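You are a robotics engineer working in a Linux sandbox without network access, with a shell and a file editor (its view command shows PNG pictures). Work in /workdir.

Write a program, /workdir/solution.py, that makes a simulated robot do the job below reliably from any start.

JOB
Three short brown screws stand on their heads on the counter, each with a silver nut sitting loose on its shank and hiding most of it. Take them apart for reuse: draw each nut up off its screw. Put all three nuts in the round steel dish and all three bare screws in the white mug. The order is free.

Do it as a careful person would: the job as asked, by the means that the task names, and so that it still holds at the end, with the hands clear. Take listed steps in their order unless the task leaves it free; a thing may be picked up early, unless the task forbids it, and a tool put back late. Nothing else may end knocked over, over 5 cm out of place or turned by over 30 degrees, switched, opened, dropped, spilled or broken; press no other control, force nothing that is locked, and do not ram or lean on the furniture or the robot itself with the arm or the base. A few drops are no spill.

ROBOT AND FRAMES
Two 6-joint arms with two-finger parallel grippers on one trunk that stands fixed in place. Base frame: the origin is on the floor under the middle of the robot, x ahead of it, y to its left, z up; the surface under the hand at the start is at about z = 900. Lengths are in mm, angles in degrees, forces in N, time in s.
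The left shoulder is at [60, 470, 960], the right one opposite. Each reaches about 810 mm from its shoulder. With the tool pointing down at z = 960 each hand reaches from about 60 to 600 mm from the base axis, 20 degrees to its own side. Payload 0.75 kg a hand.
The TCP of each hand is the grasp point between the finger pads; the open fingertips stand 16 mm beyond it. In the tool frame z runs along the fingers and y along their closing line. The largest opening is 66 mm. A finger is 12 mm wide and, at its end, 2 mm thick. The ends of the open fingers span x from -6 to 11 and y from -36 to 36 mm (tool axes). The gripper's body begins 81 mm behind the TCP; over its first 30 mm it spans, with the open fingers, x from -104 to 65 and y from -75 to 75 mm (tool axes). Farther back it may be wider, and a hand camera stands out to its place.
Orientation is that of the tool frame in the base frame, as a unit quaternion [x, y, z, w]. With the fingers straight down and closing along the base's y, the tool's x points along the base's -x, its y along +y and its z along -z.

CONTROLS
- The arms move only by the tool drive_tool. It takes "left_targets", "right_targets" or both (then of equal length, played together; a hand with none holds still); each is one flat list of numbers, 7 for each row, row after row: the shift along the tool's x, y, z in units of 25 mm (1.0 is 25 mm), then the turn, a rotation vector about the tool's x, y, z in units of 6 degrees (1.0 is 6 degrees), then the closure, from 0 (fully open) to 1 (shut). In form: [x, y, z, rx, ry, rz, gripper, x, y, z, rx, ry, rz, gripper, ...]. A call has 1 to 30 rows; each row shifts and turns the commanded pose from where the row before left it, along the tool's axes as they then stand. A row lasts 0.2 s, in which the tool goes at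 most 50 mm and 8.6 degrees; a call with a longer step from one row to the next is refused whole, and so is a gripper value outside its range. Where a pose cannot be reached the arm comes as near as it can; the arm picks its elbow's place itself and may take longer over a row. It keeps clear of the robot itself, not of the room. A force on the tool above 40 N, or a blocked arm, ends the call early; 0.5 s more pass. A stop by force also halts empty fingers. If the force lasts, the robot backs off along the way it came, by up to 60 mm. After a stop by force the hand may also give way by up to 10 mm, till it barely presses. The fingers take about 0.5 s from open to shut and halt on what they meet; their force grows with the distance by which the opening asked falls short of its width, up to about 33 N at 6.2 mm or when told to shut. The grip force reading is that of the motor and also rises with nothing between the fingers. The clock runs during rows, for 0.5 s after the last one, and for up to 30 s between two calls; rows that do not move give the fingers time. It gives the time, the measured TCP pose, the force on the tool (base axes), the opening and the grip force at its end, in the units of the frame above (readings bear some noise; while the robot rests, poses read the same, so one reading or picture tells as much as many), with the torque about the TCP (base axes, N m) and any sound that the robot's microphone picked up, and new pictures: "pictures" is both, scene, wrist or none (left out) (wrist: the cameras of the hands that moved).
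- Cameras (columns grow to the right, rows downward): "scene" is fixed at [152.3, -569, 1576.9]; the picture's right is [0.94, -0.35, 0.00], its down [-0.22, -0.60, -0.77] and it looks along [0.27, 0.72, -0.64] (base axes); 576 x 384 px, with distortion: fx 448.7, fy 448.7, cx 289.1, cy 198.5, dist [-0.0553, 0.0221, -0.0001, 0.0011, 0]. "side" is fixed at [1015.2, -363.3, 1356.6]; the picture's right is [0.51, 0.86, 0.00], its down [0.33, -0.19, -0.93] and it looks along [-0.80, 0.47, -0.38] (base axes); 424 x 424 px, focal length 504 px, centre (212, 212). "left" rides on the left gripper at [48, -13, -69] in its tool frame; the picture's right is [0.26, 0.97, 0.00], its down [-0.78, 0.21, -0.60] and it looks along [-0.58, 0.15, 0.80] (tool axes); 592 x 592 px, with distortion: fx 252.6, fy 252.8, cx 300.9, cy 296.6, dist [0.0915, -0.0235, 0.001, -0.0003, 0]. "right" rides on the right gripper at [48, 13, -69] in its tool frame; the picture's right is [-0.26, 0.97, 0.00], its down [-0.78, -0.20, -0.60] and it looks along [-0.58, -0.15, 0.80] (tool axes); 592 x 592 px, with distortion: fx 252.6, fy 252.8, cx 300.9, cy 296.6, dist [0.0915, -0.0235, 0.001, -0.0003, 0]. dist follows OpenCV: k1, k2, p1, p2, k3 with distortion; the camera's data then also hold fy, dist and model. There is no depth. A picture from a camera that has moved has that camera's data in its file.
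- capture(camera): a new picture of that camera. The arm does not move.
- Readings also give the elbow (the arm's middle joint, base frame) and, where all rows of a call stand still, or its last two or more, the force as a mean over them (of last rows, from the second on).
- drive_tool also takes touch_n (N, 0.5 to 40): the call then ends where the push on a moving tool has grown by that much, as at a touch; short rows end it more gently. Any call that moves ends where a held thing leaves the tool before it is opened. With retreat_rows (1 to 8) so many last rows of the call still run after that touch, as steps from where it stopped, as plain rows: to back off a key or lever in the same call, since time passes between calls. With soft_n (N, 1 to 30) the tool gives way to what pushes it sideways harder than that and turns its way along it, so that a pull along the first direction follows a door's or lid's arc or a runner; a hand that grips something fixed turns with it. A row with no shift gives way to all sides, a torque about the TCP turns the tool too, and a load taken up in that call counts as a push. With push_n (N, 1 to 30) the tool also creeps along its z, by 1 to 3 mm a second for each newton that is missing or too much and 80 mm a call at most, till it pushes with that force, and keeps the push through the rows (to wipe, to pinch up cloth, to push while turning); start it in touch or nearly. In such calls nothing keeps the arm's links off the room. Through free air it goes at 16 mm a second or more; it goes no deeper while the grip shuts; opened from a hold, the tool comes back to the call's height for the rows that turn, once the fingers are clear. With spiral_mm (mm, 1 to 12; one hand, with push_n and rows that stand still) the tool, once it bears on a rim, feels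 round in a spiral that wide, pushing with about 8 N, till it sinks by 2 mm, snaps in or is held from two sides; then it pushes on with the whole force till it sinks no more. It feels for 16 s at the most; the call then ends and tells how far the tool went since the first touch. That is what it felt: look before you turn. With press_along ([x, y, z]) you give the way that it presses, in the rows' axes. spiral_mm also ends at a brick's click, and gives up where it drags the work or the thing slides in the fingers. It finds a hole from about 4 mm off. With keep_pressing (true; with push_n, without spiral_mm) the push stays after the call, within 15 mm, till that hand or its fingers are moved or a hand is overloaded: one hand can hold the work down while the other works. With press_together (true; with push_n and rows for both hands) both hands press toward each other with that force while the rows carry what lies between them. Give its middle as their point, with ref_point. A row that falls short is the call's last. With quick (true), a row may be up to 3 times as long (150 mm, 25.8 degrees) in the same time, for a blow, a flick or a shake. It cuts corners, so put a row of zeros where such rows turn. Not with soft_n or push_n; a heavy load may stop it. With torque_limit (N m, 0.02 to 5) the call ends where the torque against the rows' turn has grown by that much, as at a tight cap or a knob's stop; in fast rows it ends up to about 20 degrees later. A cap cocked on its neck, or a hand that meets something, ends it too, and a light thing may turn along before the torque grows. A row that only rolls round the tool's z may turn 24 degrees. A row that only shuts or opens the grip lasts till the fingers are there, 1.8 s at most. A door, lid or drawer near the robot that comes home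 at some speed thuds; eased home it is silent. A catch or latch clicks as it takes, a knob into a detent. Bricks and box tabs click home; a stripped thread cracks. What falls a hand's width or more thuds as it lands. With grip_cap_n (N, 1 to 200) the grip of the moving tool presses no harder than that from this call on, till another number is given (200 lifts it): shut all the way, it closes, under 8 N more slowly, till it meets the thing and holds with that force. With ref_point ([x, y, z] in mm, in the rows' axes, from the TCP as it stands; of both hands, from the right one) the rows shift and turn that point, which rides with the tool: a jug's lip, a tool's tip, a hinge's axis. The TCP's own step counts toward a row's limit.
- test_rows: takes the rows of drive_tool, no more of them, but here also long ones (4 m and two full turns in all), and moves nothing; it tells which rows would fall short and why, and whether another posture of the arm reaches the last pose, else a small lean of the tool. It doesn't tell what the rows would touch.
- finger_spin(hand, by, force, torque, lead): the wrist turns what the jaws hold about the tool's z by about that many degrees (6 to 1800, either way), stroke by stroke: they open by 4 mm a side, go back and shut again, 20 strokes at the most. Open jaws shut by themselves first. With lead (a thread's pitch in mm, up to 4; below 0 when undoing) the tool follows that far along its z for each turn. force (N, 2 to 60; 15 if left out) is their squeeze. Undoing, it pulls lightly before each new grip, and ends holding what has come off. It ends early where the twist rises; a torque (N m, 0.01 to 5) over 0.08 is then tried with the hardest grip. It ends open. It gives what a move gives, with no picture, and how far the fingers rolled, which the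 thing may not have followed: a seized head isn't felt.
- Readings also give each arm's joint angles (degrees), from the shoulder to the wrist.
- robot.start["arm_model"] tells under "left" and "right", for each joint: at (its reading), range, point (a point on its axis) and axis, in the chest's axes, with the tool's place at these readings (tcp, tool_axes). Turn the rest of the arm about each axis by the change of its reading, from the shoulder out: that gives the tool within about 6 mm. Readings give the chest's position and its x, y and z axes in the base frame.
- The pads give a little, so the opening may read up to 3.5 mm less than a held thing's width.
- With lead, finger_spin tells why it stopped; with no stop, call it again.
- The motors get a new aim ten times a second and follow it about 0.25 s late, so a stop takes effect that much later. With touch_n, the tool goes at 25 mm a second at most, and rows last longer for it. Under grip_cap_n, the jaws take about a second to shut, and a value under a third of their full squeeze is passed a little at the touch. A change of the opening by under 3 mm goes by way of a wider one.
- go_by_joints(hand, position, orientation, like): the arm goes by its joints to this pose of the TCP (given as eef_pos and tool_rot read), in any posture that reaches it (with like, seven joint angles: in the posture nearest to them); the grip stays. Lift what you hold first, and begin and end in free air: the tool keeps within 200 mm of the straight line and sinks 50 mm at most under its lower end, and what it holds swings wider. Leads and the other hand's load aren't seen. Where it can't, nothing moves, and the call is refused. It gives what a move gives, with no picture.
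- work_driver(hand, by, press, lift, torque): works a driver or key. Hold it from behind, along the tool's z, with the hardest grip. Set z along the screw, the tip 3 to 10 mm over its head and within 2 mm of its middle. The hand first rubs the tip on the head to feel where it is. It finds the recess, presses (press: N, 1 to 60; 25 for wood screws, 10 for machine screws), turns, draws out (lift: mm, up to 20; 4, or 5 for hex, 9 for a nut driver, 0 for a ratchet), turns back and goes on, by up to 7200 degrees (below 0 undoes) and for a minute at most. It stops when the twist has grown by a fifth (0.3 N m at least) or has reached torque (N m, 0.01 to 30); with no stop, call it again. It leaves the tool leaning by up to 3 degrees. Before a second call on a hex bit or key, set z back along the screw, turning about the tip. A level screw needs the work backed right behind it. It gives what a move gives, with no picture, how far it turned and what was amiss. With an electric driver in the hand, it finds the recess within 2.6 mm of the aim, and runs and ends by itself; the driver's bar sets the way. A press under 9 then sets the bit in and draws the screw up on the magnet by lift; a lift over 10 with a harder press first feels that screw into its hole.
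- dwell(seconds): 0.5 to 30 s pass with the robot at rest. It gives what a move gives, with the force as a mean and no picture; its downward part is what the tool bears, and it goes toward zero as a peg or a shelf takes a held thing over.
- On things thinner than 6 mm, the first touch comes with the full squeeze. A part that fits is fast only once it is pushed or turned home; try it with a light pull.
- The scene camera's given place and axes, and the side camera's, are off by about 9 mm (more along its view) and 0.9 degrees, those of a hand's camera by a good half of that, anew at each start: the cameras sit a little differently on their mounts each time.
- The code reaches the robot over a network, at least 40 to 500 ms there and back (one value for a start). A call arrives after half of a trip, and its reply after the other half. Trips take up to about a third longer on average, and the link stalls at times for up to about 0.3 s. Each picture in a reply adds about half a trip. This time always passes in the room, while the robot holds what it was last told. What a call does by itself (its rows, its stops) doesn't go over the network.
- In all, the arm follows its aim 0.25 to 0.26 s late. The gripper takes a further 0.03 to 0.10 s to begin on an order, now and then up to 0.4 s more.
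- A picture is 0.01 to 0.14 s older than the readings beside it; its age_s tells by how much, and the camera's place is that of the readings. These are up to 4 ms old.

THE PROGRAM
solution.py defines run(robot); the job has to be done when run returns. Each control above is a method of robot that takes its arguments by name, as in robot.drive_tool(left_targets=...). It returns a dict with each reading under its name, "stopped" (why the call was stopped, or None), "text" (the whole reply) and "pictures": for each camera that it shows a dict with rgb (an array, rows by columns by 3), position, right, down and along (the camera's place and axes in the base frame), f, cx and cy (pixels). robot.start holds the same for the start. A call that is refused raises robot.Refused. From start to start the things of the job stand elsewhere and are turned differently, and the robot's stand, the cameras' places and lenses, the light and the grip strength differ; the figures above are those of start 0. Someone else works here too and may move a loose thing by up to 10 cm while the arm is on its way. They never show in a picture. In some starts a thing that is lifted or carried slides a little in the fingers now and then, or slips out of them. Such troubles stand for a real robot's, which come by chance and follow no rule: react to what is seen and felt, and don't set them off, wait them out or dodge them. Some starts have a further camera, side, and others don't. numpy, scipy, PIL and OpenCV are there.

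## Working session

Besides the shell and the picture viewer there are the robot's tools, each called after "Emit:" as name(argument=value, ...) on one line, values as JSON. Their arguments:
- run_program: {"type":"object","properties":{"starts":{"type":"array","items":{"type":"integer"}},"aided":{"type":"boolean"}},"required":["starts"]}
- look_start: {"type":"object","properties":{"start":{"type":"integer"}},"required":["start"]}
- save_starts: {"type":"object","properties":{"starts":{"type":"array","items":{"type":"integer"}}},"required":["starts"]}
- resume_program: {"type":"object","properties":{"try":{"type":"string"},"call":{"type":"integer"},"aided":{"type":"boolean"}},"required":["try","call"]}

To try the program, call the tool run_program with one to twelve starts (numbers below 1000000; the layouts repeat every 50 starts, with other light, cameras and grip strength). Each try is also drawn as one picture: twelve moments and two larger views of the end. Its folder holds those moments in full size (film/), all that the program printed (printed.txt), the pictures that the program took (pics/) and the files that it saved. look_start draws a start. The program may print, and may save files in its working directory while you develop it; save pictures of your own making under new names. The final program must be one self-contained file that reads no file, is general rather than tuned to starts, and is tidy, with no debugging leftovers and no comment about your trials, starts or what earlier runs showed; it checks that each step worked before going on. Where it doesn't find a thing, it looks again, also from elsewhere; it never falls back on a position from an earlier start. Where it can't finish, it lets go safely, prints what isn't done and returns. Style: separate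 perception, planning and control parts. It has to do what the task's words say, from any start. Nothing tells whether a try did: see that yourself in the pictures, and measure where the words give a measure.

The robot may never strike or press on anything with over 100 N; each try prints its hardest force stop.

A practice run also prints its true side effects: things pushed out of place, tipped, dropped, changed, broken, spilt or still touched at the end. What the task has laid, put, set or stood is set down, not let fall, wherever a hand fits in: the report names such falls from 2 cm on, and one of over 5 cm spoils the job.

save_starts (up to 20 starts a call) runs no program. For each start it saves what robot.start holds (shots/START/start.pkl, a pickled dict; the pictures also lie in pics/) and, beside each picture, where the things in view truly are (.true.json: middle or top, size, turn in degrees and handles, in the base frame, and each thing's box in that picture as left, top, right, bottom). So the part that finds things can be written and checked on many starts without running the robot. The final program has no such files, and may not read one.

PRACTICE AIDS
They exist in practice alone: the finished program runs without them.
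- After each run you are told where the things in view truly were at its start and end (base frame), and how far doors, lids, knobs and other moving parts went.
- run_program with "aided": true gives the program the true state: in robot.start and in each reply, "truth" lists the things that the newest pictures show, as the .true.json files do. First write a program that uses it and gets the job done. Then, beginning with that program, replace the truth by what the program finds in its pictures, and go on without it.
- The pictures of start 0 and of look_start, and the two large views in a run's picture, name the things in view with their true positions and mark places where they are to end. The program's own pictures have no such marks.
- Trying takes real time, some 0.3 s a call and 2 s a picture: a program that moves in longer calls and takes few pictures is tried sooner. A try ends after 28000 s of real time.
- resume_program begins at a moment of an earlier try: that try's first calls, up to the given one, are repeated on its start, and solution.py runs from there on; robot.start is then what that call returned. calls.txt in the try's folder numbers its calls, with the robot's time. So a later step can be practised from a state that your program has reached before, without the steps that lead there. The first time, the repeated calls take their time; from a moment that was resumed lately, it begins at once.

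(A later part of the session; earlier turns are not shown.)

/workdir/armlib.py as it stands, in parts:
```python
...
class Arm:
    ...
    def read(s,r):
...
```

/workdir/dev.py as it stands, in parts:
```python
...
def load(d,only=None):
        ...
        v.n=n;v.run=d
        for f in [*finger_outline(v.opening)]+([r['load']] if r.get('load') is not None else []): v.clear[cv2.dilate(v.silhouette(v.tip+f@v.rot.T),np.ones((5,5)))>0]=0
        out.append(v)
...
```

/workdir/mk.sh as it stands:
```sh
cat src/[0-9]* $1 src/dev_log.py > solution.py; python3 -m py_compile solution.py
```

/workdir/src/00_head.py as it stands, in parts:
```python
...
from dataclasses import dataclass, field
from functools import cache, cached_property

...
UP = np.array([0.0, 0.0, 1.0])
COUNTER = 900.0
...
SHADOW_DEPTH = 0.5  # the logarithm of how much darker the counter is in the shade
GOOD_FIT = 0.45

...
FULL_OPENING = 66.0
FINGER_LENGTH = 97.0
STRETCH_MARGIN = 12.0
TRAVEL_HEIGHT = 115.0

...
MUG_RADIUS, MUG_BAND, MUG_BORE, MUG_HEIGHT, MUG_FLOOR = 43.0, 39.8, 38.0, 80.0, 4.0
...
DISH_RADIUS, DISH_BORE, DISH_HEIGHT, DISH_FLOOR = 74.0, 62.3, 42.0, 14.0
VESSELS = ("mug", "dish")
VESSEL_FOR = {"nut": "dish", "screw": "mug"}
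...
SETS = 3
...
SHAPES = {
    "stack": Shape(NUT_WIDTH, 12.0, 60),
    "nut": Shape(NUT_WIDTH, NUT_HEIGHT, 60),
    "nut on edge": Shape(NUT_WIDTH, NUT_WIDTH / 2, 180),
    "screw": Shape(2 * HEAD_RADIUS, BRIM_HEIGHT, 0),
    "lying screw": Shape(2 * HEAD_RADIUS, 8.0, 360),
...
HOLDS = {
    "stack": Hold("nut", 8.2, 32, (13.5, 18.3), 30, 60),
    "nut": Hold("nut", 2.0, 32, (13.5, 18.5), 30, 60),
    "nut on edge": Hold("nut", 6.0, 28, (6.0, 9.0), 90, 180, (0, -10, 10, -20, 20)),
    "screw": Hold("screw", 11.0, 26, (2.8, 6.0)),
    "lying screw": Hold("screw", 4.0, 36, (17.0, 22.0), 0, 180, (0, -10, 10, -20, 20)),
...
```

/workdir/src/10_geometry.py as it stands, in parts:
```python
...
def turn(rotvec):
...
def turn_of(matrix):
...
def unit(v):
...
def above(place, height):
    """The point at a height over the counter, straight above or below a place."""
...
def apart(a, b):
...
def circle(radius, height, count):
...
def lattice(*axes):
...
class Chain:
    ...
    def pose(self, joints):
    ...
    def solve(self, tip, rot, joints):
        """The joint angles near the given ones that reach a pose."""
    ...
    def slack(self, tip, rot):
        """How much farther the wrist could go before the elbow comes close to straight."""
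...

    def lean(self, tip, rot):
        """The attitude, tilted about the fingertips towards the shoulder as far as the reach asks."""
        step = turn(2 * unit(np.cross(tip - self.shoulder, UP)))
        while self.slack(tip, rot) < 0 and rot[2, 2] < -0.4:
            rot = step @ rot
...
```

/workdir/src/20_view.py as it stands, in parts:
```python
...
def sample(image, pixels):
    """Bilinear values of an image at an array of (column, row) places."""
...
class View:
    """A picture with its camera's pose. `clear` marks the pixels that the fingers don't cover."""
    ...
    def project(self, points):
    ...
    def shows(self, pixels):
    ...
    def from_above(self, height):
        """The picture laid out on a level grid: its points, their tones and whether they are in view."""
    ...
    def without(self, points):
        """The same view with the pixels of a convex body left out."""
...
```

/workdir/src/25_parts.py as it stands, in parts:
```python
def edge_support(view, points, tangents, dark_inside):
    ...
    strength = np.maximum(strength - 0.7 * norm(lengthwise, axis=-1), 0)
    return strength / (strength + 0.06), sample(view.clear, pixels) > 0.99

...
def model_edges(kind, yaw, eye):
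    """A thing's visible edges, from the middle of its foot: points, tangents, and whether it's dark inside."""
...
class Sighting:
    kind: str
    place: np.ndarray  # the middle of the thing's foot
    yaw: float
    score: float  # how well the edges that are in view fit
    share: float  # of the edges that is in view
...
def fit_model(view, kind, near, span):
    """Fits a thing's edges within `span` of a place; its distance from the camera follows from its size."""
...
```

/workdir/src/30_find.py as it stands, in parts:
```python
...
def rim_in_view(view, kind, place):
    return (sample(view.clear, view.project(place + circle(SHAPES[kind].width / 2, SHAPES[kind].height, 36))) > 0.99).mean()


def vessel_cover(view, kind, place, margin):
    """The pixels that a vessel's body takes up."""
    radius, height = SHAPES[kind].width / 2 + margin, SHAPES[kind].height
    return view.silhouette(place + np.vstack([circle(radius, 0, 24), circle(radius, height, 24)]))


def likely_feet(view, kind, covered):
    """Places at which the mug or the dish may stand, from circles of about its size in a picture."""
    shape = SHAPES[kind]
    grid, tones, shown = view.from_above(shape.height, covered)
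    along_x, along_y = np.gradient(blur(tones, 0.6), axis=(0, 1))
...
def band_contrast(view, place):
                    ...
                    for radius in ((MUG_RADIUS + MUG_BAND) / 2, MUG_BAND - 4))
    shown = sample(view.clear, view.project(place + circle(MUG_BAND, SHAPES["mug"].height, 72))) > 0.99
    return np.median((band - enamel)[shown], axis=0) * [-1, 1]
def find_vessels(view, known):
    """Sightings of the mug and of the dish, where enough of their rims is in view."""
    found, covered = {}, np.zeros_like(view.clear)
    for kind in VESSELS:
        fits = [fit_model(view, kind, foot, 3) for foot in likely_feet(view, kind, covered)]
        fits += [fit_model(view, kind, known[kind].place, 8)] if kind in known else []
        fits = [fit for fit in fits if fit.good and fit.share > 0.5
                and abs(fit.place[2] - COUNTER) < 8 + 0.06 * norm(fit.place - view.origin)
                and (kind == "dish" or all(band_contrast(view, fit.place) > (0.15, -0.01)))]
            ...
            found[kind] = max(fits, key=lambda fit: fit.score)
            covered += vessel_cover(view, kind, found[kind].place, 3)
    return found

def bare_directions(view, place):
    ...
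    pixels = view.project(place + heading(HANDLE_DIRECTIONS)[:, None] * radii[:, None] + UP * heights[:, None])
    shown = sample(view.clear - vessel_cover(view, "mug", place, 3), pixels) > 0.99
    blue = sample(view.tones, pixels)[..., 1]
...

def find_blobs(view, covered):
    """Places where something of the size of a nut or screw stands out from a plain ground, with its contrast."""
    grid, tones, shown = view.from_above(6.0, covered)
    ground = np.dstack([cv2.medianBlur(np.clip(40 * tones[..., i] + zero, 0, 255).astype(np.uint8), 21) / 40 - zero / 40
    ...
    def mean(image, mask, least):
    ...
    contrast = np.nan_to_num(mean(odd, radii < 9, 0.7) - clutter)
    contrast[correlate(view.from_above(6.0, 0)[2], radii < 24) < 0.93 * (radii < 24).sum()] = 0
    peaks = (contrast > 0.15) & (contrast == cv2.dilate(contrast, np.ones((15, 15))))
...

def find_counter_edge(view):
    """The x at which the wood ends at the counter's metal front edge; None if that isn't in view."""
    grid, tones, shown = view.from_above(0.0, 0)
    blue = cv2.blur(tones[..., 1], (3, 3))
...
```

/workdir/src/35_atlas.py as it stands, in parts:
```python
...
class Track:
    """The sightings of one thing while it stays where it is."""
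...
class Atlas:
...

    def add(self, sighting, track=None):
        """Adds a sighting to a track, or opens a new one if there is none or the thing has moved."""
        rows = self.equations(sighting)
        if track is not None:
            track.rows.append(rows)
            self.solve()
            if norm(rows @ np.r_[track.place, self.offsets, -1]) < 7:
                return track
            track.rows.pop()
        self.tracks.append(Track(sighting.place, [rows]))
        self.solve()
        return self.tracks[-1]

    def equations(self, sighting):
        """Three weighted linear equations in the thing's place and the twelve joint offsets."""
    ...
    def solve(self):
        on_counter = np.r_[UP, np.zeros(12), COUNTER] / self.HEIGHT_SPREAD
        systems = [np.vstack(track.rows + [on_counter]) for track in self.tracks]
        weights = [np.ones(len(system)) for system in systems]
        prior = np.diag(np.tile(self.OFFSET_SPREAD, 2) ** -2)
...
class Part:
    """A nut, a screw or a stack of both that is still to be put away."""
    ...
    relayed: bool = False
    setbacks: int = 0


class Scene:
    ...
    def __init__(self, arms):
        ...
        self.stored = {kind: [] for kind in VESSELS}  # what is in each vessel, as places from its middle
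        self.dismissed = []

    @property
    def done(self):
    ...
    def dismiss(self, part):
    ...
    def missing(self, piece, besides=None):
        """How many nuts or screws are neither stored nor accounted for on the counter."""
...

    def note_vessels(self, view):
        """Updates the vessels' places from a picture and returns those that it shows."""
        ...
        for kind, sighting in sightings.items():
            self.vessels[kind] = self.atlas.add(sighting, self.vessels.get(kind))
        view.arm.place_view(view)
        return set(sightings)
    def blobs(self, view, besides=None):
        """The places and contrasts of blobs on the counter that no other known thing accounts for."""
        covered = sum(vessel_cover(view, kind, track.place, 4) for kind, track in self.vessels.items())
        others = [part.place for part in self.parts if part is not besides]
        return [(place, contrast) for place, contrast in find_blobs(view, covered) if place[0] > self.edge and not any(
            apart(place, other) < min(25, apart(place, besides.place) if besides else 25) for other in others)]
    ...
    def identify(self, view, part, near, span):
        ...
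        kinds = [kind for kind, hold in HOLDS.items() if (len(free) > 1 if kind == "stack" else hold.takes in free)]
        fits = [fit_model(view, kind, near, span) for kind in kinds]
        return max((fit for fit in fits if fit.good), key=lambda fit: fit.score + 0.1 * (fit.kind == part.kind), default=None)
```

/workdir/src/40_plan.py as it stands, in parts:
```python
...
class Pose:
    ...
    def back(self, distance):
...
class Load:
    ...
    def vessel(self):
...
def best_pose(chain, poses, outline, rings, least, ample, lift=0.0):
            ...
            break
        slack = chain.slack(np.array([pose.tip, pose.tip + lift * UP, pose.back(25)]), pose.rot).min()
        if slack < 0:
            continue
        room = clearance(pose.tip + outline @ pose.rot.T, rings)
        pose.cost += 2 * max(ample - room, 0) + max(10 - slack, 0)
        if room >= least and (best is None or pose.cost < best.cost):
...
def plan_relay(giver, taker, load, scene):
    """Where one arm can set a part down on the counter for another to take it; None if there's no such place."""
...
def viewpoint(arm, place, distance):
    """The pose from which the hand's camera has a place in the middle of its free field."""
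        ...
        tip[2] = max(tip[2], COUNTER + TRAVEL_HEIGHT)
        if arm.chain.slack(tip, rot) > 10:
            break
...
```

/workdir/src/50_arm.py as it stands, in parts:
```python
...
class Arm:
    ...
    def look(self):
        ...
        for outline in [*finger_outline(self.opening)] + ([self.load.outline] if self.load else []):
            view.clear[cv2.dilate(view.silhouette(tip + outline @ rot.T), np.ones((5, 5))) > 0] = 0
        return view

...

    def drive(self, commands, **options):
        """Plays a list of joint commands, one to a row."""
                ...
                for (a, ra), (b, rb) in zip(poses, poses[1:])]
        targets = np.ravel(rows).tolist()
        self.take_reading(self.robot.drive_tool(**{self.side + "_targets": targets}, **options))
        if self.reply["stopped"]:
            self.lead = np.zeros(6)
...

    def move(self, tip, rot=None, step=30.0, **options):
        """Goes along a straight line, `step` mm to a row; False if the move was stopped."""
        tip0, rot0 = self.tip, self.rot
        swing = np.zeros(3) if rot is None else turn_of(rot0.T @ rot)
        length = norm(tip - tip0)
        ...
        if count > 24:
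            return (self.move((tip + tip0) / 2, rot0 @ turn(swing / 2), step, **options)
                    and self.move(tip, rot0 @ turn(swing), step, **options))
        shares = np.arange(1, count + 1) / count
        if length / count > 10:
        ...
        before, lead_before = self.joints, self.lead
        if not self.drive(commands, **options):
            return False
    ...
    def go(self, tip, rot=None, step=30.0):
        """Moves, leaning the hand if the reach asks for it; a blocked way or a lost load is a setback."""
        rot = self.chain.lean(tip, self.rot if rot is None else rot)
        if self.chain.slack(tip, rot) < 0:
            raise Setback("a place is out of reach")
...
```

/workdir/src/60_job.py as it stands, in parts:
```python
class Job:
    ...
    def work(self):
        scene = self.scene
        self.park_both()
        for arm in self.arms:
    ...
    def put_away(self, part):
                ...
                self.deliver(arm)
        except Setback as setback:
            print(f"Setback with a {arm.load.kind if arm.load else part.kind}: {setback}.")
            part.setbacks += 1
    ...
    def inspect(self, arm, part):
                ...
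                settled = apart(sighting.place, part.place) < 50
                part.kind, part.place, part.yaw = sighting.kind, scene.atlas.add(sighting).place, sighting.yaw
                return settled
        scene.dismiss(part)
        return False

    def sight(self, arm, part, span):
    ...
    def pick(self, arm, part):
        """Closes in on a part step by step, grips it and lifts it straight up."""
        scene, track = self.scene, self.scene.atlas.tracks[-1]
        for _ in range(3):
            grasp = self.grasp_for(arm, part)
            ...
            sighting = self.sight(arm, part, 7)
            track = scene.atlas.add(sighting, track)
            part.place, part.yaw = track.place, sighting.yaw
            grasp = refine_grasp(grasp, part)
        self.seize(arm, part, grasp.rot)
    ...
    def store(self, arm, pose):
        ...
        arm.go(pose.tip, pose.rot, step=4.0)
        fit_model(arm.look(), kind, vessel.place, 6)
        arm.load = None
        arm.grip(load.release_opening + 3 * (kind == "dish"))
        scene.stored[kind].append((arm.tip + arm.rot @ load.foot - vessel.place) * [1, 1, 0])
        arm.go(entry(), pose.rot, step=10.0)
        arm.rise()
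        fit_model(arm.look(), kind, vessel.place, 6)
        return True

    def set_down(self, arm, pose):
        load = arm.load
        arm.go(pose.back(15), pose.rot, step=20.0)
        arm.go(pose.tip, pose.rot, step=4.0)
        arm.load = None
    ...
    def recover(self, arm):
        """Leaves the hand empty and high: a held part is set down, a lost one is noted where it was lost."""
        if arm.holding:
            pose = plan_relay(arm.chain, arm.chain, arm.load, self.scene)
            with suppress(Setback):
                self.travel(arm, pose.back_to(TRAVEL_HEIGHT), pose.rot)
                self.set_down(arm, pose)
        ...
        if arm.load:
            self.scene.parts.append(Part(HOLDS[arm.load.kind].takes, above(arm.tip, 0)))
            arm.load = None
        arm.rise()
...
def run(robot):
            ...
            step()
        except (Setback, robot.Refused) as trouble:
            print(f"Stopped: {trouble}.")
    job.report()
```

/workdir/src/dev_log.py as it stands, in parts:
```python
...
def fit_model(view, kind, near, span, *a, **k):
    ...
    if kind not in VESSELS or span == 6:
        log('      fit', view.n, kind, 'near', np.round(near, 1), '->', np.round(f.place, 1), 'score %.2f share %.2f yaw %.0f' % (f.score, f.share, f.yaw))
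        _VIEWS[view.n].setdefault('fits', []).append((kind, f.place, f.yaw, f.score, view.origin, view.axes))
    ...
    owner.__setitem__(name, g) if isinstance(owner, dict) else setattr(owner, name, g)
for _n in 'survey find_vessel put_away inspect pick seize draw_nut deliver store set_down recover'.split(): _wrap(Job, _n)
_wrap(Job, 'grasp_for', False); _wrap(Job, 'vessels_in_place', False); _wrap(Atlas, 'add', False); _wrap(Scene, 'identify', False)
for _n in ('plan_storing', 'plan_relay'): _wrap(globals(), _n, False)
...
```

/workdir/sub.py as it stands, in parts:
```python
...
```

```bash
cd /workdir && cp -r src src_bak1 && cat > ed1.py <<'EOF'
from sub import sub
sub('00_head.py','from functools import cache, cached_property','from functools import cache, cached_property, reduce')
sub('00_head.py','GOOD_FIT = 0.45','GOOD_FIT = 0.48')
sub('00_head.py','STRETCH_MARGIN = 12.0\n','STRETCH_MARGIN, EASY_SLACK = 12.0, 12.0\n')
sub('10_geometry.py','''    def lean(self, tip, rot):''','''    def lean(self, tip, rot, slack):''')
sub('10_geometry.py','''while self.slack(tip, rot) < 0 and''','''while self.slack(tip, rot) < slack and''')
sub('25_parts.py','sample(view.clear, pixels) > 0.99','view.shows(pixels)')
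s=open('src/25_parts.py').read().rstrip('\n')
s+='''


def tone_contrast(sighting):
    """How much brighter and how much bluer than its surroundings a sighted part is."""
    view = sighting.view
    edges = model_edges(sighting.kind, sighting.yaw, unit(view.origin - sighting.place))[0]
    outline = view.project(sighting.place + edges)
    middle = outline.mean(0)
    inside, around = middle + 0.75 * (outline - middle), view.project(sighting.place + circle(22, 0, 36))
    return np.median(sample(view.tones, inside), axis=0) - np.median(sample(view.tones, around), axis=0)


def best_fit(view, kinds, near, span, expected=None):
    """The kind of part that fits best near a place, as a sighting; None if none fits well."""
    fits = [fit_model(view, kind, near, span) for kind in kinds]
    return max((fit for fit in fits if fit.good), key=lambda fit: fit.score + 0.1 * (fit.kind == expected), default=None)


'''
open('src/25_parts.py','w').write(s)

sub('30_find.py','''    return (sample(view.clear, view.project(place + circle(SHAPES[kind].width / 2, SHAPES[kind].height, 36))) > 0.99).mean()


def vessel_cover(view, kind, place, margin):
    """The pixels that a vessel's body takes up."""
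    radius, height = SHAPES[kind].width / 2 + margin, SHAPES[kind].height
    return view.silhouette(place + np.vstack([circle(radius, 0, 24), circle(radius, height, 24)]))


def likely_feet(view, kind, covered):''','''    """The share of a vessel's rim that is in view; none if the camera looks at it too obliquely."""
    shape = SHAPES[kind]
    steep = apart(place, view.origin) < 1.5 * (view.origin[2] - place[2] - shape.height)
    return steep * view.shows(view.project(place + circle(shape.width / 2, shape.height, 36))).mean()


def vessel_body(kind, place):
    radius = SHAPES[kind].width / 2 + 3.5
    return place + np.vstack([circle(radius, 0, 24), circle(radius, SHAPES[kind].height, 24)])


def likely_feet(view, kind):''')
sub('30_find.py','view.from_above(shape.height, covered)','view.from_above(shape.height)')
sub('30_find.py','''sample(view.clear, view.project(place + circle(MUG_BAND, SHAPES["mug"].height, 72))) > 0.99''','''view.shows(view.project(place + circle(MUG_BAND, SHAPES["mug"].height, 72)))''')
sub('30_find.py','''    found, covered = {}, np.zeros_like(view.clear)
    for kind in VESSELS:
        fits = [fit_model(view, kind, foot, 3) for foot in likely_feet(view, kind, covered)]
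        fits += [fit_model(view, kind, known[kind].place, 8)] if kind in known else []
        fits = [fit for fit in fits if fit.good and fit.share > 0.5
''','''    found = {}
    for kind in VESSELS:
        fits = [fit_model(view, kind, foot, 3) for foot in likely_feet(view, kind)]
        fits += [fit_model(view, kind, known[kind].place, 8)] if kind in known else []
        fits = [fit for fit in fits if fit.good and rim_in_view(view, kind, fit.place) > 0.5
''')
sub('30_find.py','''            covered += vessel_cover(view, kind, found[kind].place, 3)
''','''        if kind in found or kind in known and rim_in_view(view, kind, known[kind].place) < 0.7:
            view = view.without(vessel_body(kind, {**known, **found}[kind].place))
''')
sub('30_find.py','''sample(view.clear - vessel_cover(view, "mug", place, 3), pixels) > 0.99''','''view.without(vessel_body("mug", place)).shows(pixels)''')
sub('30_find.py','def find_blobs(view, covered):','def find_blobs(view, bodies):')
sub('30_find.py','view.from_above(6.0, covered)','reduce(View.without, bodies, view).from_above(6.0)')
sub('30_find.py','view.from_above(6.0, 0)','view.from_above(6.0)')
sub('30_find.py','view.from_above(0.0, 0)','view.from_above(0.0)')
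sub('30_find.py','''def find_counter_edge(view):''','''def find_in_dish(view, dish):
    """Sightings of the parts on the dish's floor, sought where the picture is richest in edges."""
    spots = dish + lattice(np.arange(-54, 55, 3.0), np.arange(-54, 55, 3.0), [DISH_FLOOR]).reshape(-1, 3)
    spots = spots[apart(spots, dish) < DISH_BORE - 8]
    patch = np.vstack([circle(4, 6, 8), circle(8.5, 6, 16)])
    richness = np.minimum(norm(sample(view.slopes, view.project(spots[:, None] + patch)), axis=-1), 0.15).mean(1)
    found = []
    for _ in range(2 * SETS):
        spot = spots[richness.argmax()]
        sighting = best_fit(view, [kind for kind in HOLDS if kind != "stack"], spot, 7)
        if sighting and all(apart(sighting.place, other.place) > 14 for other in found):
            found.append(sighting)
            spot = sighting.place
        richness[apart(spots, spot) < 13] = 0
    return found


def find_counter_edge(view):''')

sub('35_atlas.py','''    place: np.ndarray
    rows: list = field(default_factory=list)''','''    place: np.ndarray
    ground: float = COUNTER  # the height of what it stands on
    rows: list = field(default_factory=list)''')
sub('35_atlas.py','''    def add(self, sighting, track=None):
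        """Adds a sighting to a track, or opens a new one if there is none or the thing has moved."""
        rows = self.equations(sighting)
        if track is not None:
            track.rows.append(rows)
            self.solve()
            if norm(rows @ np.r_[track.place, self.offsets, -1]) < 7:
                return track
            track.rows.pop()
        self.tracks.append(Track(sighting.place, [rows]))
        self.solve()
        return self.tracks[-1]
''','''    def open_track(self, sighting, ground=COUNTER):
        self.tracks.append(Track(sighting.place, ground, [self.equations(sighting)]))
        self.solve()
        return self.tracks[-1]

    def add(self, sighting, track):
        """Adds a sighting to a track and returns it, or a new one if the thing has moved."""
        track.rows.append(self.equations(sighting))
        self.solve()
        if norm(track.rows[-1] @ np.r_[track.place, self.offsets, -1]) < 7:
            return track
        track.rows.pop()
        return self.open_track(sighting, track.ground)
''')
sub('35_atlas.py','''        on_counter = np.r_[UP, np.zeros(12), COUNTER] / self.HEIGHT_SPREAD
        systems = [np.vstack(track.rows + [on_counter]) for track in self.tracks]
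''','''        systems = [np.vstack([*track.rows, np.r_[UP, np.zeros(12), track.ground] / self.HEIGHT_SPREAD]) for track in self.tracks]
''')
sub('35_atlas.py','''    setbacks: int = 0
''','''    setbacks: int = 0
    track: Track = None
''')
sub('35_atlas.py','''            self.vessels[kind] = self.atlas.add(sighting, self.vessels.get(kind))
''','''            known = self.vessels.get(kind)
            self.vessels[kind] = self.atlas.add(sighting, known) if known else self.atlas.open_track(sighting)
''')
sub('35_atlas.py','''        covered = sum(vessel_cover(view, kind, track.place, 4) for kind, track in self.vessels.items())
''','''        bodies = [vessel_body(kind, track.place) for kind, track in self.vessels.items()]
''')
sub('35_atlas.py','find_blobs(view, covered)','find_blobs(view, bodies)')
sub('35_atlas.py','''    def note_vessels(self, view):''','''    def vessel_at(self, place):
        return next((kind for kind, track in self.vessels.items() if apart(track.place, place) < SHAPES[kind].width / 2 - 4), None)

    def note_vessels(self, view):''')
sub('35_atlas.py','''        fits = [fit_model(view, kind, near, span) for kind in kinds]
        return max((fit for fit in fits if fit.good), key=lambda fit: fit.score + 0.1 * (fit.kind == part.kind), default=None)
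''','''        sighting = best_fit(view, kinds, near, span, part.kind)
        if sighting and self.vessel_at(sighting.place) not in ("mug", VESSEL_FOR[HOLDS[sighting.kind].takes]):
            return sighting
        return None

    def note_part(self, part, sighting):
        part.track = self.atlas.open_track(sighting, COUNTER + DISH_FLOOR * (self.vessel_at(sighting.place) == "dish"))
        part.kind, part.place, part.yaw = sighting.kind, part.track.place, sighting.yaw

    def note_loss(self, load, place):
        """Notes a part that has left the fingers: as stored if that was inside its vessel, else as to be sought."""
        if self.vessel_at(place) == load.vessel and place[2] < COUNTER + SHAPES[load.vessel].height + 15:
            self.stored[load.vessel].append((place - self.vessels[load.vessel].place) * [1, 1, 0])
        else:
            self.parts.append(Part(HOLDS[load.kind].takes, above(place, 0)))

    def note_dish(self, view):
        """Takes stock of the dish: a missing nut in it is where it belongs, a missing screw is to be fetched."""
        dish = self.vessels["dish"].place
        found = {piece: [] for piece in VESSEL_FOR}
        for sighting in find_in_dish(view, dish):
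            found[HOLDS[sighting.kind].takes].append(sighting)
        if 0 <= len(found["nut"]) - len(self.stored["dish"]) <= self.missing("nut"):
            self.stored["dish"] = [(nut.place - dish) * [1, 1, 0] for nut in found["nut"]]
        self.parts += [Part(screw.kind, screw.place, screw.yaw) for screw in found["screw"][:self.missing("screw")]]
''')

sub('40_plan.py','''        slack = chain.slack(np.array([pose.tip, pose.tip + lift * UP, pose.back(25)]), pose.rot).min()
        if slack < 0:
            continue
''','''        slacks = chain.slack(np.array([pose.tip, pose.tip + lift * UP, pose.back(25), pose.back(65)]), pose.rot)
        if slacks[:3].min() < 0:
            continue
''')
sub('40_plan.py','max(10 - slack, 0)','max(EASY_SLACK - slacks.min(), 0)')
sub('40_plan.py','if arm.chain.slack(tip, rot) > 10:','if arm.chain.slack(tip, rot) > EASY_SLACK:')

sub('50_arm.py','''            view.clear[cv2.dilate(view.silhouette(tip + outline @ rot.T), np.ones((5, 5))) > 0] = 0
''','''            view = view.without(tip + outline @ rot.T)
''')
sub('50_arm.py','def drive(self, commands, **options):','def drive(self, commands):')
sub('50_arm.py','''        targets = np.ravel(rows).tolist()
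        self.take_reading(self.robot.drive_tool(**{self.side + "_targets": targets}, **options))
''','''        try:
            self.take_reading(self.robot.drive_tool(**{self.side + "_targets": np.ravel(rows).tolist()}))
        except self.robot.Refused as refusal:
            raise Setback(f"a move was refused ({refusal})") from refusal
''')
sub('50_arm.py','def move(self, tip, rot=None, step=30.0, **options):','def move(self, tip, rot, step):')
sub('50_arm.py','swing = np.zeros(3) if rot is None else turn_of(rot0.T @ rot)','swing = turn_of(rot0.T @ rot)')
sub('50_arm.py','''            return (self.move((tip + tip0) / 2, rot0 @ turn(swing / 2), step, **options)
                    and self.move(tip, rot0 @ turn(swing), step, **options))
''','''            return self.move((tip + tip0) / 2, rot0 @ turn(swing / 2), step) and self.move(tip, rot, step)
''')
sub('50_arm.py','self.drive(commands, **options)','self.drive(commands)')
sub('50_arm.py','''        rot = self.chain.lean(tip, self.rot if rot is None else rot)
''','''        rot = self.chain.lean(tip, self.rot if rot is None else rot, EASY_SLACK * (tip[2] > COUNTER + TRAVEL_HEIGHT - 1))
''')
s=open('dev.py').read()
s=s.replace("v.clear[cv2.dilate(v.silhouette(v.tip+f@v.rot.T),np.ones((5,5)))>0]=0","v=v.without(v.tip+f@v.rot.T)")
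open('dev.py','w').write(s)
EOF
python3 ed1.py && timeout 500 python3 t23.py
```

```text
runs/012_start10 [('nut', np.float64(0.67), 910, array([0.15, 0.13], dtype=float32)), ('nut', np.float64(0.67), 905, array([0.22, 0.07], dtype=float32)), ('nut', np.float64(0.68), 908, array([0.16, 0.1 ], dtype=float32))] 3.5484228134155273
runs/012_start4 [('nut', np.float64(0.61), 904, array([0.08, 0.09], dtype=float32)), ('nut', np.float64(0.68), 912, array([0.17, 0.1 ], dtype=float32)), ('nut', np.float64(0.57), 909, array([0.03, 0.08], dtype=float32))] 3.6577835083007812
runs/012_start5 [('nut', np.float64(0.71), 903, array([0.23, 0.06], dtype=float32)), ('nut', np.float64(0.66), 908, array([0.26, 0.11], dtype=float32)), ('nut', np.float64(0.66), 909, array([0.3 , 0.07], dtype=float32))] 3.5671820640563965
runs/012_start6 [('nut', np.float64(0.72), 908, array([0.37, 0.08], dtype=float32)), ('nut', np.float64(0.72), 908, array([0.38, 0.11], dtype=float32)), ('nut', np.float64(0.75), 904, array([0.24, 0.05], dtype=float32))] 3.4980664253234863
runs/012_start7 [('nut', np.float64(0.64), 909, array([0.26, 0.14], dtype=float32)), ('nut', np.float64(0.63), 909, array([0.02, 0.08], dtype=float32)), ('nut', np.float64(0.65), 908, array([0.07, 0.08], dtype=float32))] 4.4956488609313965
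runs/012_start8 [('nut', np.float64(0.61), 906, array([0.11, 0.08], dtype=float32)), ('nut', np.float64(0.67), 910, array([0.22, 0.14], dtype=float32)), ('nut', np.float64(0.65), 911, array([0.14, 0.1 ], dtype=float32))] 5.470368385314941
runs/012_start9 [('nut', np.float64(0.61), 904, array([0.22, 0.08], dtype=float32)), ('nut', np.float64(0.69), 906, array([0.22, 0.06], dtype=float32)), ('nut', np.float64(0.61), 907, array([0.37, 0.12], dtype=float32))] 5.298729419708252
```

```bash
cd /workdir && cat > ed2.py <<'EOF'
from sub import sub
f='60_job.py'
sub(f,'''                part.kind, part.place, part.yaw = sighting.kind, scene.atlas.add(sighting).place, sighting.yaw
                return settled
        scene.dismiss(part)
        return False
''','''                scene.note_part(part, sighting)
                return settled
        scene.dismiss(part)
        if scene.losses:
            self.look_into_dish()
        return False

    def look_into_dish(self):
        dish = self.scene.vessels["dish"].place
        arm = min(self.arms, key=lambda arm: apart(arm.chain.shoulder, dish))
        arm.grip(FULL_OPENING)
        view = self.look_from(arm, viewpoint(arm, dish, 210))
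        if "dish" in self.scene.note_vessels(view):
            self.scene.note_dish(view)
''')
sub(f,'''        scene, track = self.scene, self.scene.atlas.tracks[-1]
''','''        scene = self.scene
''')
sub(f,'''            track = scene.atlas.add(sighting, track)
            part.place, part.yaw = track.place, sighting.yaw
''','''            part.track = scene.atlas.add(sighting, part.track)
            part.place, part.yaw = part.track.place, sighting.yaw
''')
sub(f,'''        fit_model(arm.look(), kind, vessel.place, 6)
        arm.load = None
        arm.grip(load.release_opening + 3 * (kind == "dish"))
        scene.stored[kind].append((arm.tip + arm.rot @ load.foot - vessel.place) * [1, 1, 0])
        arm.go(entry(), pose.rot, step=10.0)
        arm.rise()
        fit_model(arm.look(), kind, vessel.place, 6)
        return True
''','''        arm.load = None
        arm.grip(load.release_opening + 3 * (kind == "dish"))
        spot = arm.tip + arm.rot @ load.foot
        scene.stored[kind].append((spot - vessel.place) * [1, 1, 0])
        arm.go(entry(), pose.rot, step=10.0)
        stayed = fit_model(arm.look(), kind, vessel.place, 6).good
        if not stayed:
            scene.stored[kind].pop()
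            self.find_vessel(arm, kind)
            scene.note_loss(load, spot)
        return True
''')
sub(f,'''        if arm.holding:
            pose = plan_relay(arm.chain, arm.chain, arm.load, self.scene)
            with suppress(Setback):
''','''        pose = arm.holding and plan_relay(arm.chain, arm.chain, arm.load, self.scene)
        if pose:
            with suppress(Setback):
''')
sub(f,'''            self.scene.parts.append(Part(HOLDS[arm.load.kind].takes, above(arm.tip, 0)))
''','''            self.scene.note_loss(arm.load, arm.tip)
''')
sub(f,'''        except (Setback, robot.Refused) as trouble:
            print(f"Stopped: {trouble}.")''','''        except Setback as setback:
            print(f"Stopped: {setback}.")''')
sub('35_atlas.py','''        self.dismissed = []
''','''        self.dismissed = []
        self.losses = 0
''')
sub('35_atlas.py','''            self.parts.append(Part(HOLDS[load.kind].takes, above(place, 0)))
''','''            self.parts.append(Part(HOLDS[load.kind].takes, above(place, 0)))
            self.losses += 1
''')
sub('dev_log.py',"""'score %.2f share %.2f yaw %.0f' % (f.score, f.share, f.yaw))""","""'score %.2f share %.2f yaw %.0f' % (f.score, f.share, f.yaw), tone_contrast(f) if kind not in VESSELS else '')""")
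sub('dev_log.py',"store set_down recover'","store set_down recover look_into_dish'")
sub('dev_log.py',"_wrap(Atlas, 'add', False);","_wrap(Atlas, 'add', False); _wrap(Atlas, 'open_track', False);")
EOF
python3 ed2.py && sh mk.sh exp7.py
```

```text
(no output)
```

Emit:
run_program(starts=[62,63,64,65])

```text
start 62: the program ran to its end; ended at 1642 s after 764 calls; force stops 0; side effects: none; picture: runs/013_start62/film.png
truly, at the start (base frame, mm): nut middle [440.0, -260.0, 910.0], turned -90.0 degrees; steel parts dish middle [309.0, 3.0, 921.0], turned -87.0 degrees; tube screw middle [440.0, -260.0, 911.0], turned -90.0 degrees; enamel mug middle [438.0, -153.0, 940.0], turned -19.0 degrees; nut middle [310.0, -250.0, 910.0], turned -90.0 degrees; tube screw middle [310.0, -250.0, 911.0], turned -90.0 degrees; nut middle [400.0, 160.0, 910.0], turned -90.0 degrees; tube screw middle [400.0, 160.0, 911.0], turned -90.0 degrees; rubber wedge middle [706.0, 625.0, 1052.0], turned -149.0 degrees; flat screwdriver middle [677.0, 337.0, 912.0], turned 32.0 degrees
truly, at the end (base frame, mm): nut middle [307.0, -26.0, 918.0], turned 27.0 degrees; steel parts dish middle [309.0, 3.0, 921.0], turned -87.0 degrees; tube screw middle [365.0, -427.0, 907.0], turned 94.0 degrees; enamel mug middle [438.0, -153.0, 940.0], turned -19.0 degrees; nut middle [290.0, 4.0, 918.0], turned -58.0 degrees; tube screw middle [407.0, -164.0, 915.0], turned -89.0 degrees; nut middle [324.0, 29.0, 918.0], turned -147.0 degrees; tube screw middle [437.0, -139.0, 911.0], turned 76.0 degrees; lid middle [440.0, -655.0, 1110.0], turned -90.0 degrees; water bottle middle [440.0, -655.0, 1006.0], turned -90.0 degrees; flat screwdriver middle [677.0, 337.0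, 912.0], turned 32.0 degrees
truly, parts that move: yoke clamp screw turns from 0 (shut) to 1080 (open) degrees: 0 at the start, 0 to 0 on the way, 0 at the end
Setback with a screw: it slipped out of the fingers.
Setback with a screw: it slipped out of the fingers.
Setback with a lying screw: it isn't where it was.
Setback with a lying screw: it isn't where it was.
Setback with a lying screw: it isn't where it was.
Setback with a lying screw: it isn't where it was.
Setback with a lying screw: it isn't where it was.
Setback with a lying screw: it isn't where it was.
Setback with a lying screw: it isn't where it was.
Setback with a lying screw: it isn't where it was.
Setback with a lying screw: it isn't where it was.
Setback with a screw: it isn't where it was.
Setback with a lying screw: it isn't where it was.
Setback with a lying screw: it isn't where it was.
Setback with a lying screw: it isn't where it was.
Setback with a lying screw: it isn't where it was.
Setback with a lying screw: it isn't where it was.
Setback with a lying screw: it isn't where it was.
Setback with a lying screw: it isn't where it was.
Setback with a lying screw: it isn't where it was.
Setback with a lying screw: it isn't where it was.
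Setback with a lying screw: it isn't where it was.
Setback with a lying screw: it isn't where it was.
3 of 3 nuts are in the dish.
1 of 3 screws are in the mug. The job is not done.

start 63: the program ran to its end; ended at 761 s after 418 calls; force stops 0; side effects: none; picture: runs/013_start63/film.png
truly, at the start (base frame, mm): nut middle [490.0, -210.0, 910.0], turned -90.0 degrees; steel parts dish middle [517.0, 74.0, 921.0], turned 21.0 degrees; tube screw middle [490.0, -210.0, 911.0], turned -90.0 degrees; enamel mug middle [448.0, -84.0, 940.0], turned -177.0 degrees; nut middle [360.0, -200.0, 910.0], turned -90.0 degrees; tube screw middle [360.0, -200.0, 911.0], turned -90.0 degrees; nut middle [450.0, 210.0, 910.0], turned -90.0 degrees; tube screw middle [450.0, 210.0, 911.0], turned -90.0 degrees
truly, at the end (base frame, mm): nut middle [507.0, 59.0, 918.0], turned 18.0 degrees; steel parts dish middle [517.0, 74.0, 921.0], turned 21.0 degrees; tube screw middle [454.0, -68.0, 916.0], turned -136.0 degrees; enamel mug middle [448.0, -83.0, 940.0], turned -177.0 degrees; nut middle [524.0, 91.0, 918.0], turned -42.0 degrees; tube screw middle [492.0, -81.0, 917.0], turned -118.0 degrees; nut middle [489.0, 90.0, 918.0], turned -101.0 degrees; lid middle [490.0, -605.0, 1110.0], turned -90.0 degrees; water bottle middle [490.0, -605.0, 1006.0], turned -90.0 degrees; kettle lid middle [378.0, -755.0, 1037.0], turned 180.0 degrees; stove kettle middle [395.0, -755.0, 1012.0], turned 180.0 degrees; flat screwdriver middle [727.0, 387.0, 912.0], turned 32.0 degrees
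Setback with a screw: it slipped out of the fingers.
Setback with a nut: it slipped out of the fingers.
Setback with a nut: it slipped out of the fingers.
Setback with a nut: there's no room to take it.
Setback with a screw: it slipped out of the fingers.
3 of 3 nuts are in the dish.
3 of 3 screws are in the mug.

start 64: the program ran to its end; ended at 1371 s after 608 calls; force stops 3, the hardest at 40 N; side effects: none; picture: runs/013_start64/film.png
truly, at the start (base frame, mm): nut middle [490.0, -260.0, 910.0], turned -90.0 degrees; steel parts dish middle [398.0, 32.0, 921.0], turned -20.0 degrees; tube screw middle [490.0, -260.0, 911.0], turned -90.0 degrees; enamel mug middle [520.0, -131.0, 940.0], turned 174.0 degrees; nut middle [360.0, -250.0, 910.0], turned -90.0 degrees; tube screw middle [360.0, -250.0, 911.0], turned -90.0 degrees; nut middle [450.0, 160.0, 910.0], turned -90.0 degrees; tube screw middle [450.0, 160.0, 911.0], turned -90.0 degrees
truly, at the end (base frame, mm): nut middle [399.0, 31.0, 918.0], turned -63.0 degrees; steel parts dish middle [398.0, 32.0, 921.0], turned -20.0 degrees; tube screw middle [522.0, -119.0, 911.0], turned -51.0 degrees; enamel mug middle [521.0, -131.0, 940.0], turned 174.0 degrees; nut middle [383.0, 5.0, 918.0], turned -63.0 degrees; tube screw middle [509.0, -126.0, 911.0], turned -66.0 degrees; nut middle [372.0, 48.0, 918.0], turned -113.0 degrees; tube screw middle [542.0, -131.0, 915.0], turned 156.0 degrees; lid middle [490.0, -655.0, 1110.0], turned -90.0 degrees; water bottle middle [490.0, -655.0, 1006.0], turned -90.0 degrees
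Setback with a screw: it slipped out of the fingers.
Setback with a screw: it slipped out of the fingers.
Setback with a lying screw: it isn't where it was.
Setback with a lying screw: it isn't where it was.
Setback with a lying screw: it isn't where it was.
Setback with a lying screw: it isn't where it was.
Setback with a lying screw: it isn't where it was.
Setback with a lying screw: it isn't where it was.
Setback with a lying screw: it isn't where it was.
Setback with a lying screw: it isn't where it was.
Setback with a lying screw: it isn't where it was.
3 of 3 nuts are in the dish.
2 of 3 screws are in the mug. The job is not done.

start 65: the program ran to its end; ended at 1700 s after 733 calls; force stops 0; side effects: none; picture: runs/013_start65/film.png
truly, at the start (base frame, mm): nut middle [440.0, -160.0, 910.0], turned -90.0 degrees; steel parts dish middle [401.0, 132.0, 921.0], turned 81.0 degrees; tube screw middle [440.0, -160.0, 911.0], turned -90.0 degrees; enamel mug middle [419.0, -60.0, 940.0], turned 168.0 degrees; nut middle [310.0, -150.0, 910.0], turned -90.0 degrees; tube screw middle [310.0, -150.0, 911.0], turned -90.0 degrees; nut middle [400.0, 260.0, 910.0], turned -90.0 degrees; tube screw middle [400.0, 260.0, 911.0], turned -90.0 degrees
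truly, at the end (base frame, mm): nut middle [429.0, 115.0, 918.0], turned -140.0 degrees; steel parts dish middle [401.0, 132.0, 921.0], turned 81.0 degrees; tube screw middle [449.0, -41.0, 911.0], turned 47.0 degrees; enamel mug middle [419.0, -60.0, 940.0], turned 168.0 degrees; nut middle [394.0, 119.0, 918.0], turned -59.0 degrees; tube screw middle [441.0, -68.0, 915.0], turned -48.0 degrees; nut middle [387.0, 157.0, 918.0], turned -106.0 degrees; tube screw middle [328.0, 164.0, 907.0], turned -110.0 degrees; lid middle [440.0, -555.0, 1110.0], turned -90.0 degrees; water bottle middle [440.0, -555.0, 1006.0], turned -90.0 degrees; stove kettle middle [345.0, -705.0, 1012.0], turned 180.0 degrees; flat screwdriver middle [677.0, 437.0, 912.0], turned 32.0 degrees; cross-head screwdriver middle [726.0, 330.0, 913.0], turned 16.0 degrees
truly, parts that move: bottom left small parts cabinet drawer slides from 0 (shut) to 125 (open) mm: 0 at the start, 0 to 0 on the way, 0 at the end
Setback with a screw: it slipped out of the fingers.
Setback with a screw: it slipped out of the fingers.
Setback with a lying screw: there's no room to take it.
Setback with a lying screw: there's no room to take it.
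Setback with a nut: it slipped out of the fingers.
Setback with a nut: there's no room to take it.
Setback with a nut: it slipped out of the fingers.
Setback with a lying screw: it isn't where it was.
Setback with a lying screw: there's no room to take it.
Setback with a lying screw: it isn't where it was.
Setback with a lying screw: it isn't where it was.
Setback with a lying screw: it isn't where it was.
Setback with a lying screw: it isn't where it was.
Setback with a lying screw: there's no room to take it.
Setback with a lying screw: there's no room to take it.
Setback with a lying screw: there's no room to take it.
Setback with a lying screw: there's no room to take it.
Setback with a lying screw: it isn't where it was.
Setback with a lying screw: it isn't where it was.
Setback with a lying screw: it isn't where it was.
Setback with a lying screw: it isn't where it was.
Setback with a lying screw: it isn't where it was.
Setback with a lying screw: it isn't where it was.
Setback with a lying screw: it isn't where it was.
Setback with a lying screw: it isn't where it was.
3 of 3 nuts are in the dish.
1 of 3 screws are in the mug. The job is not done.
```

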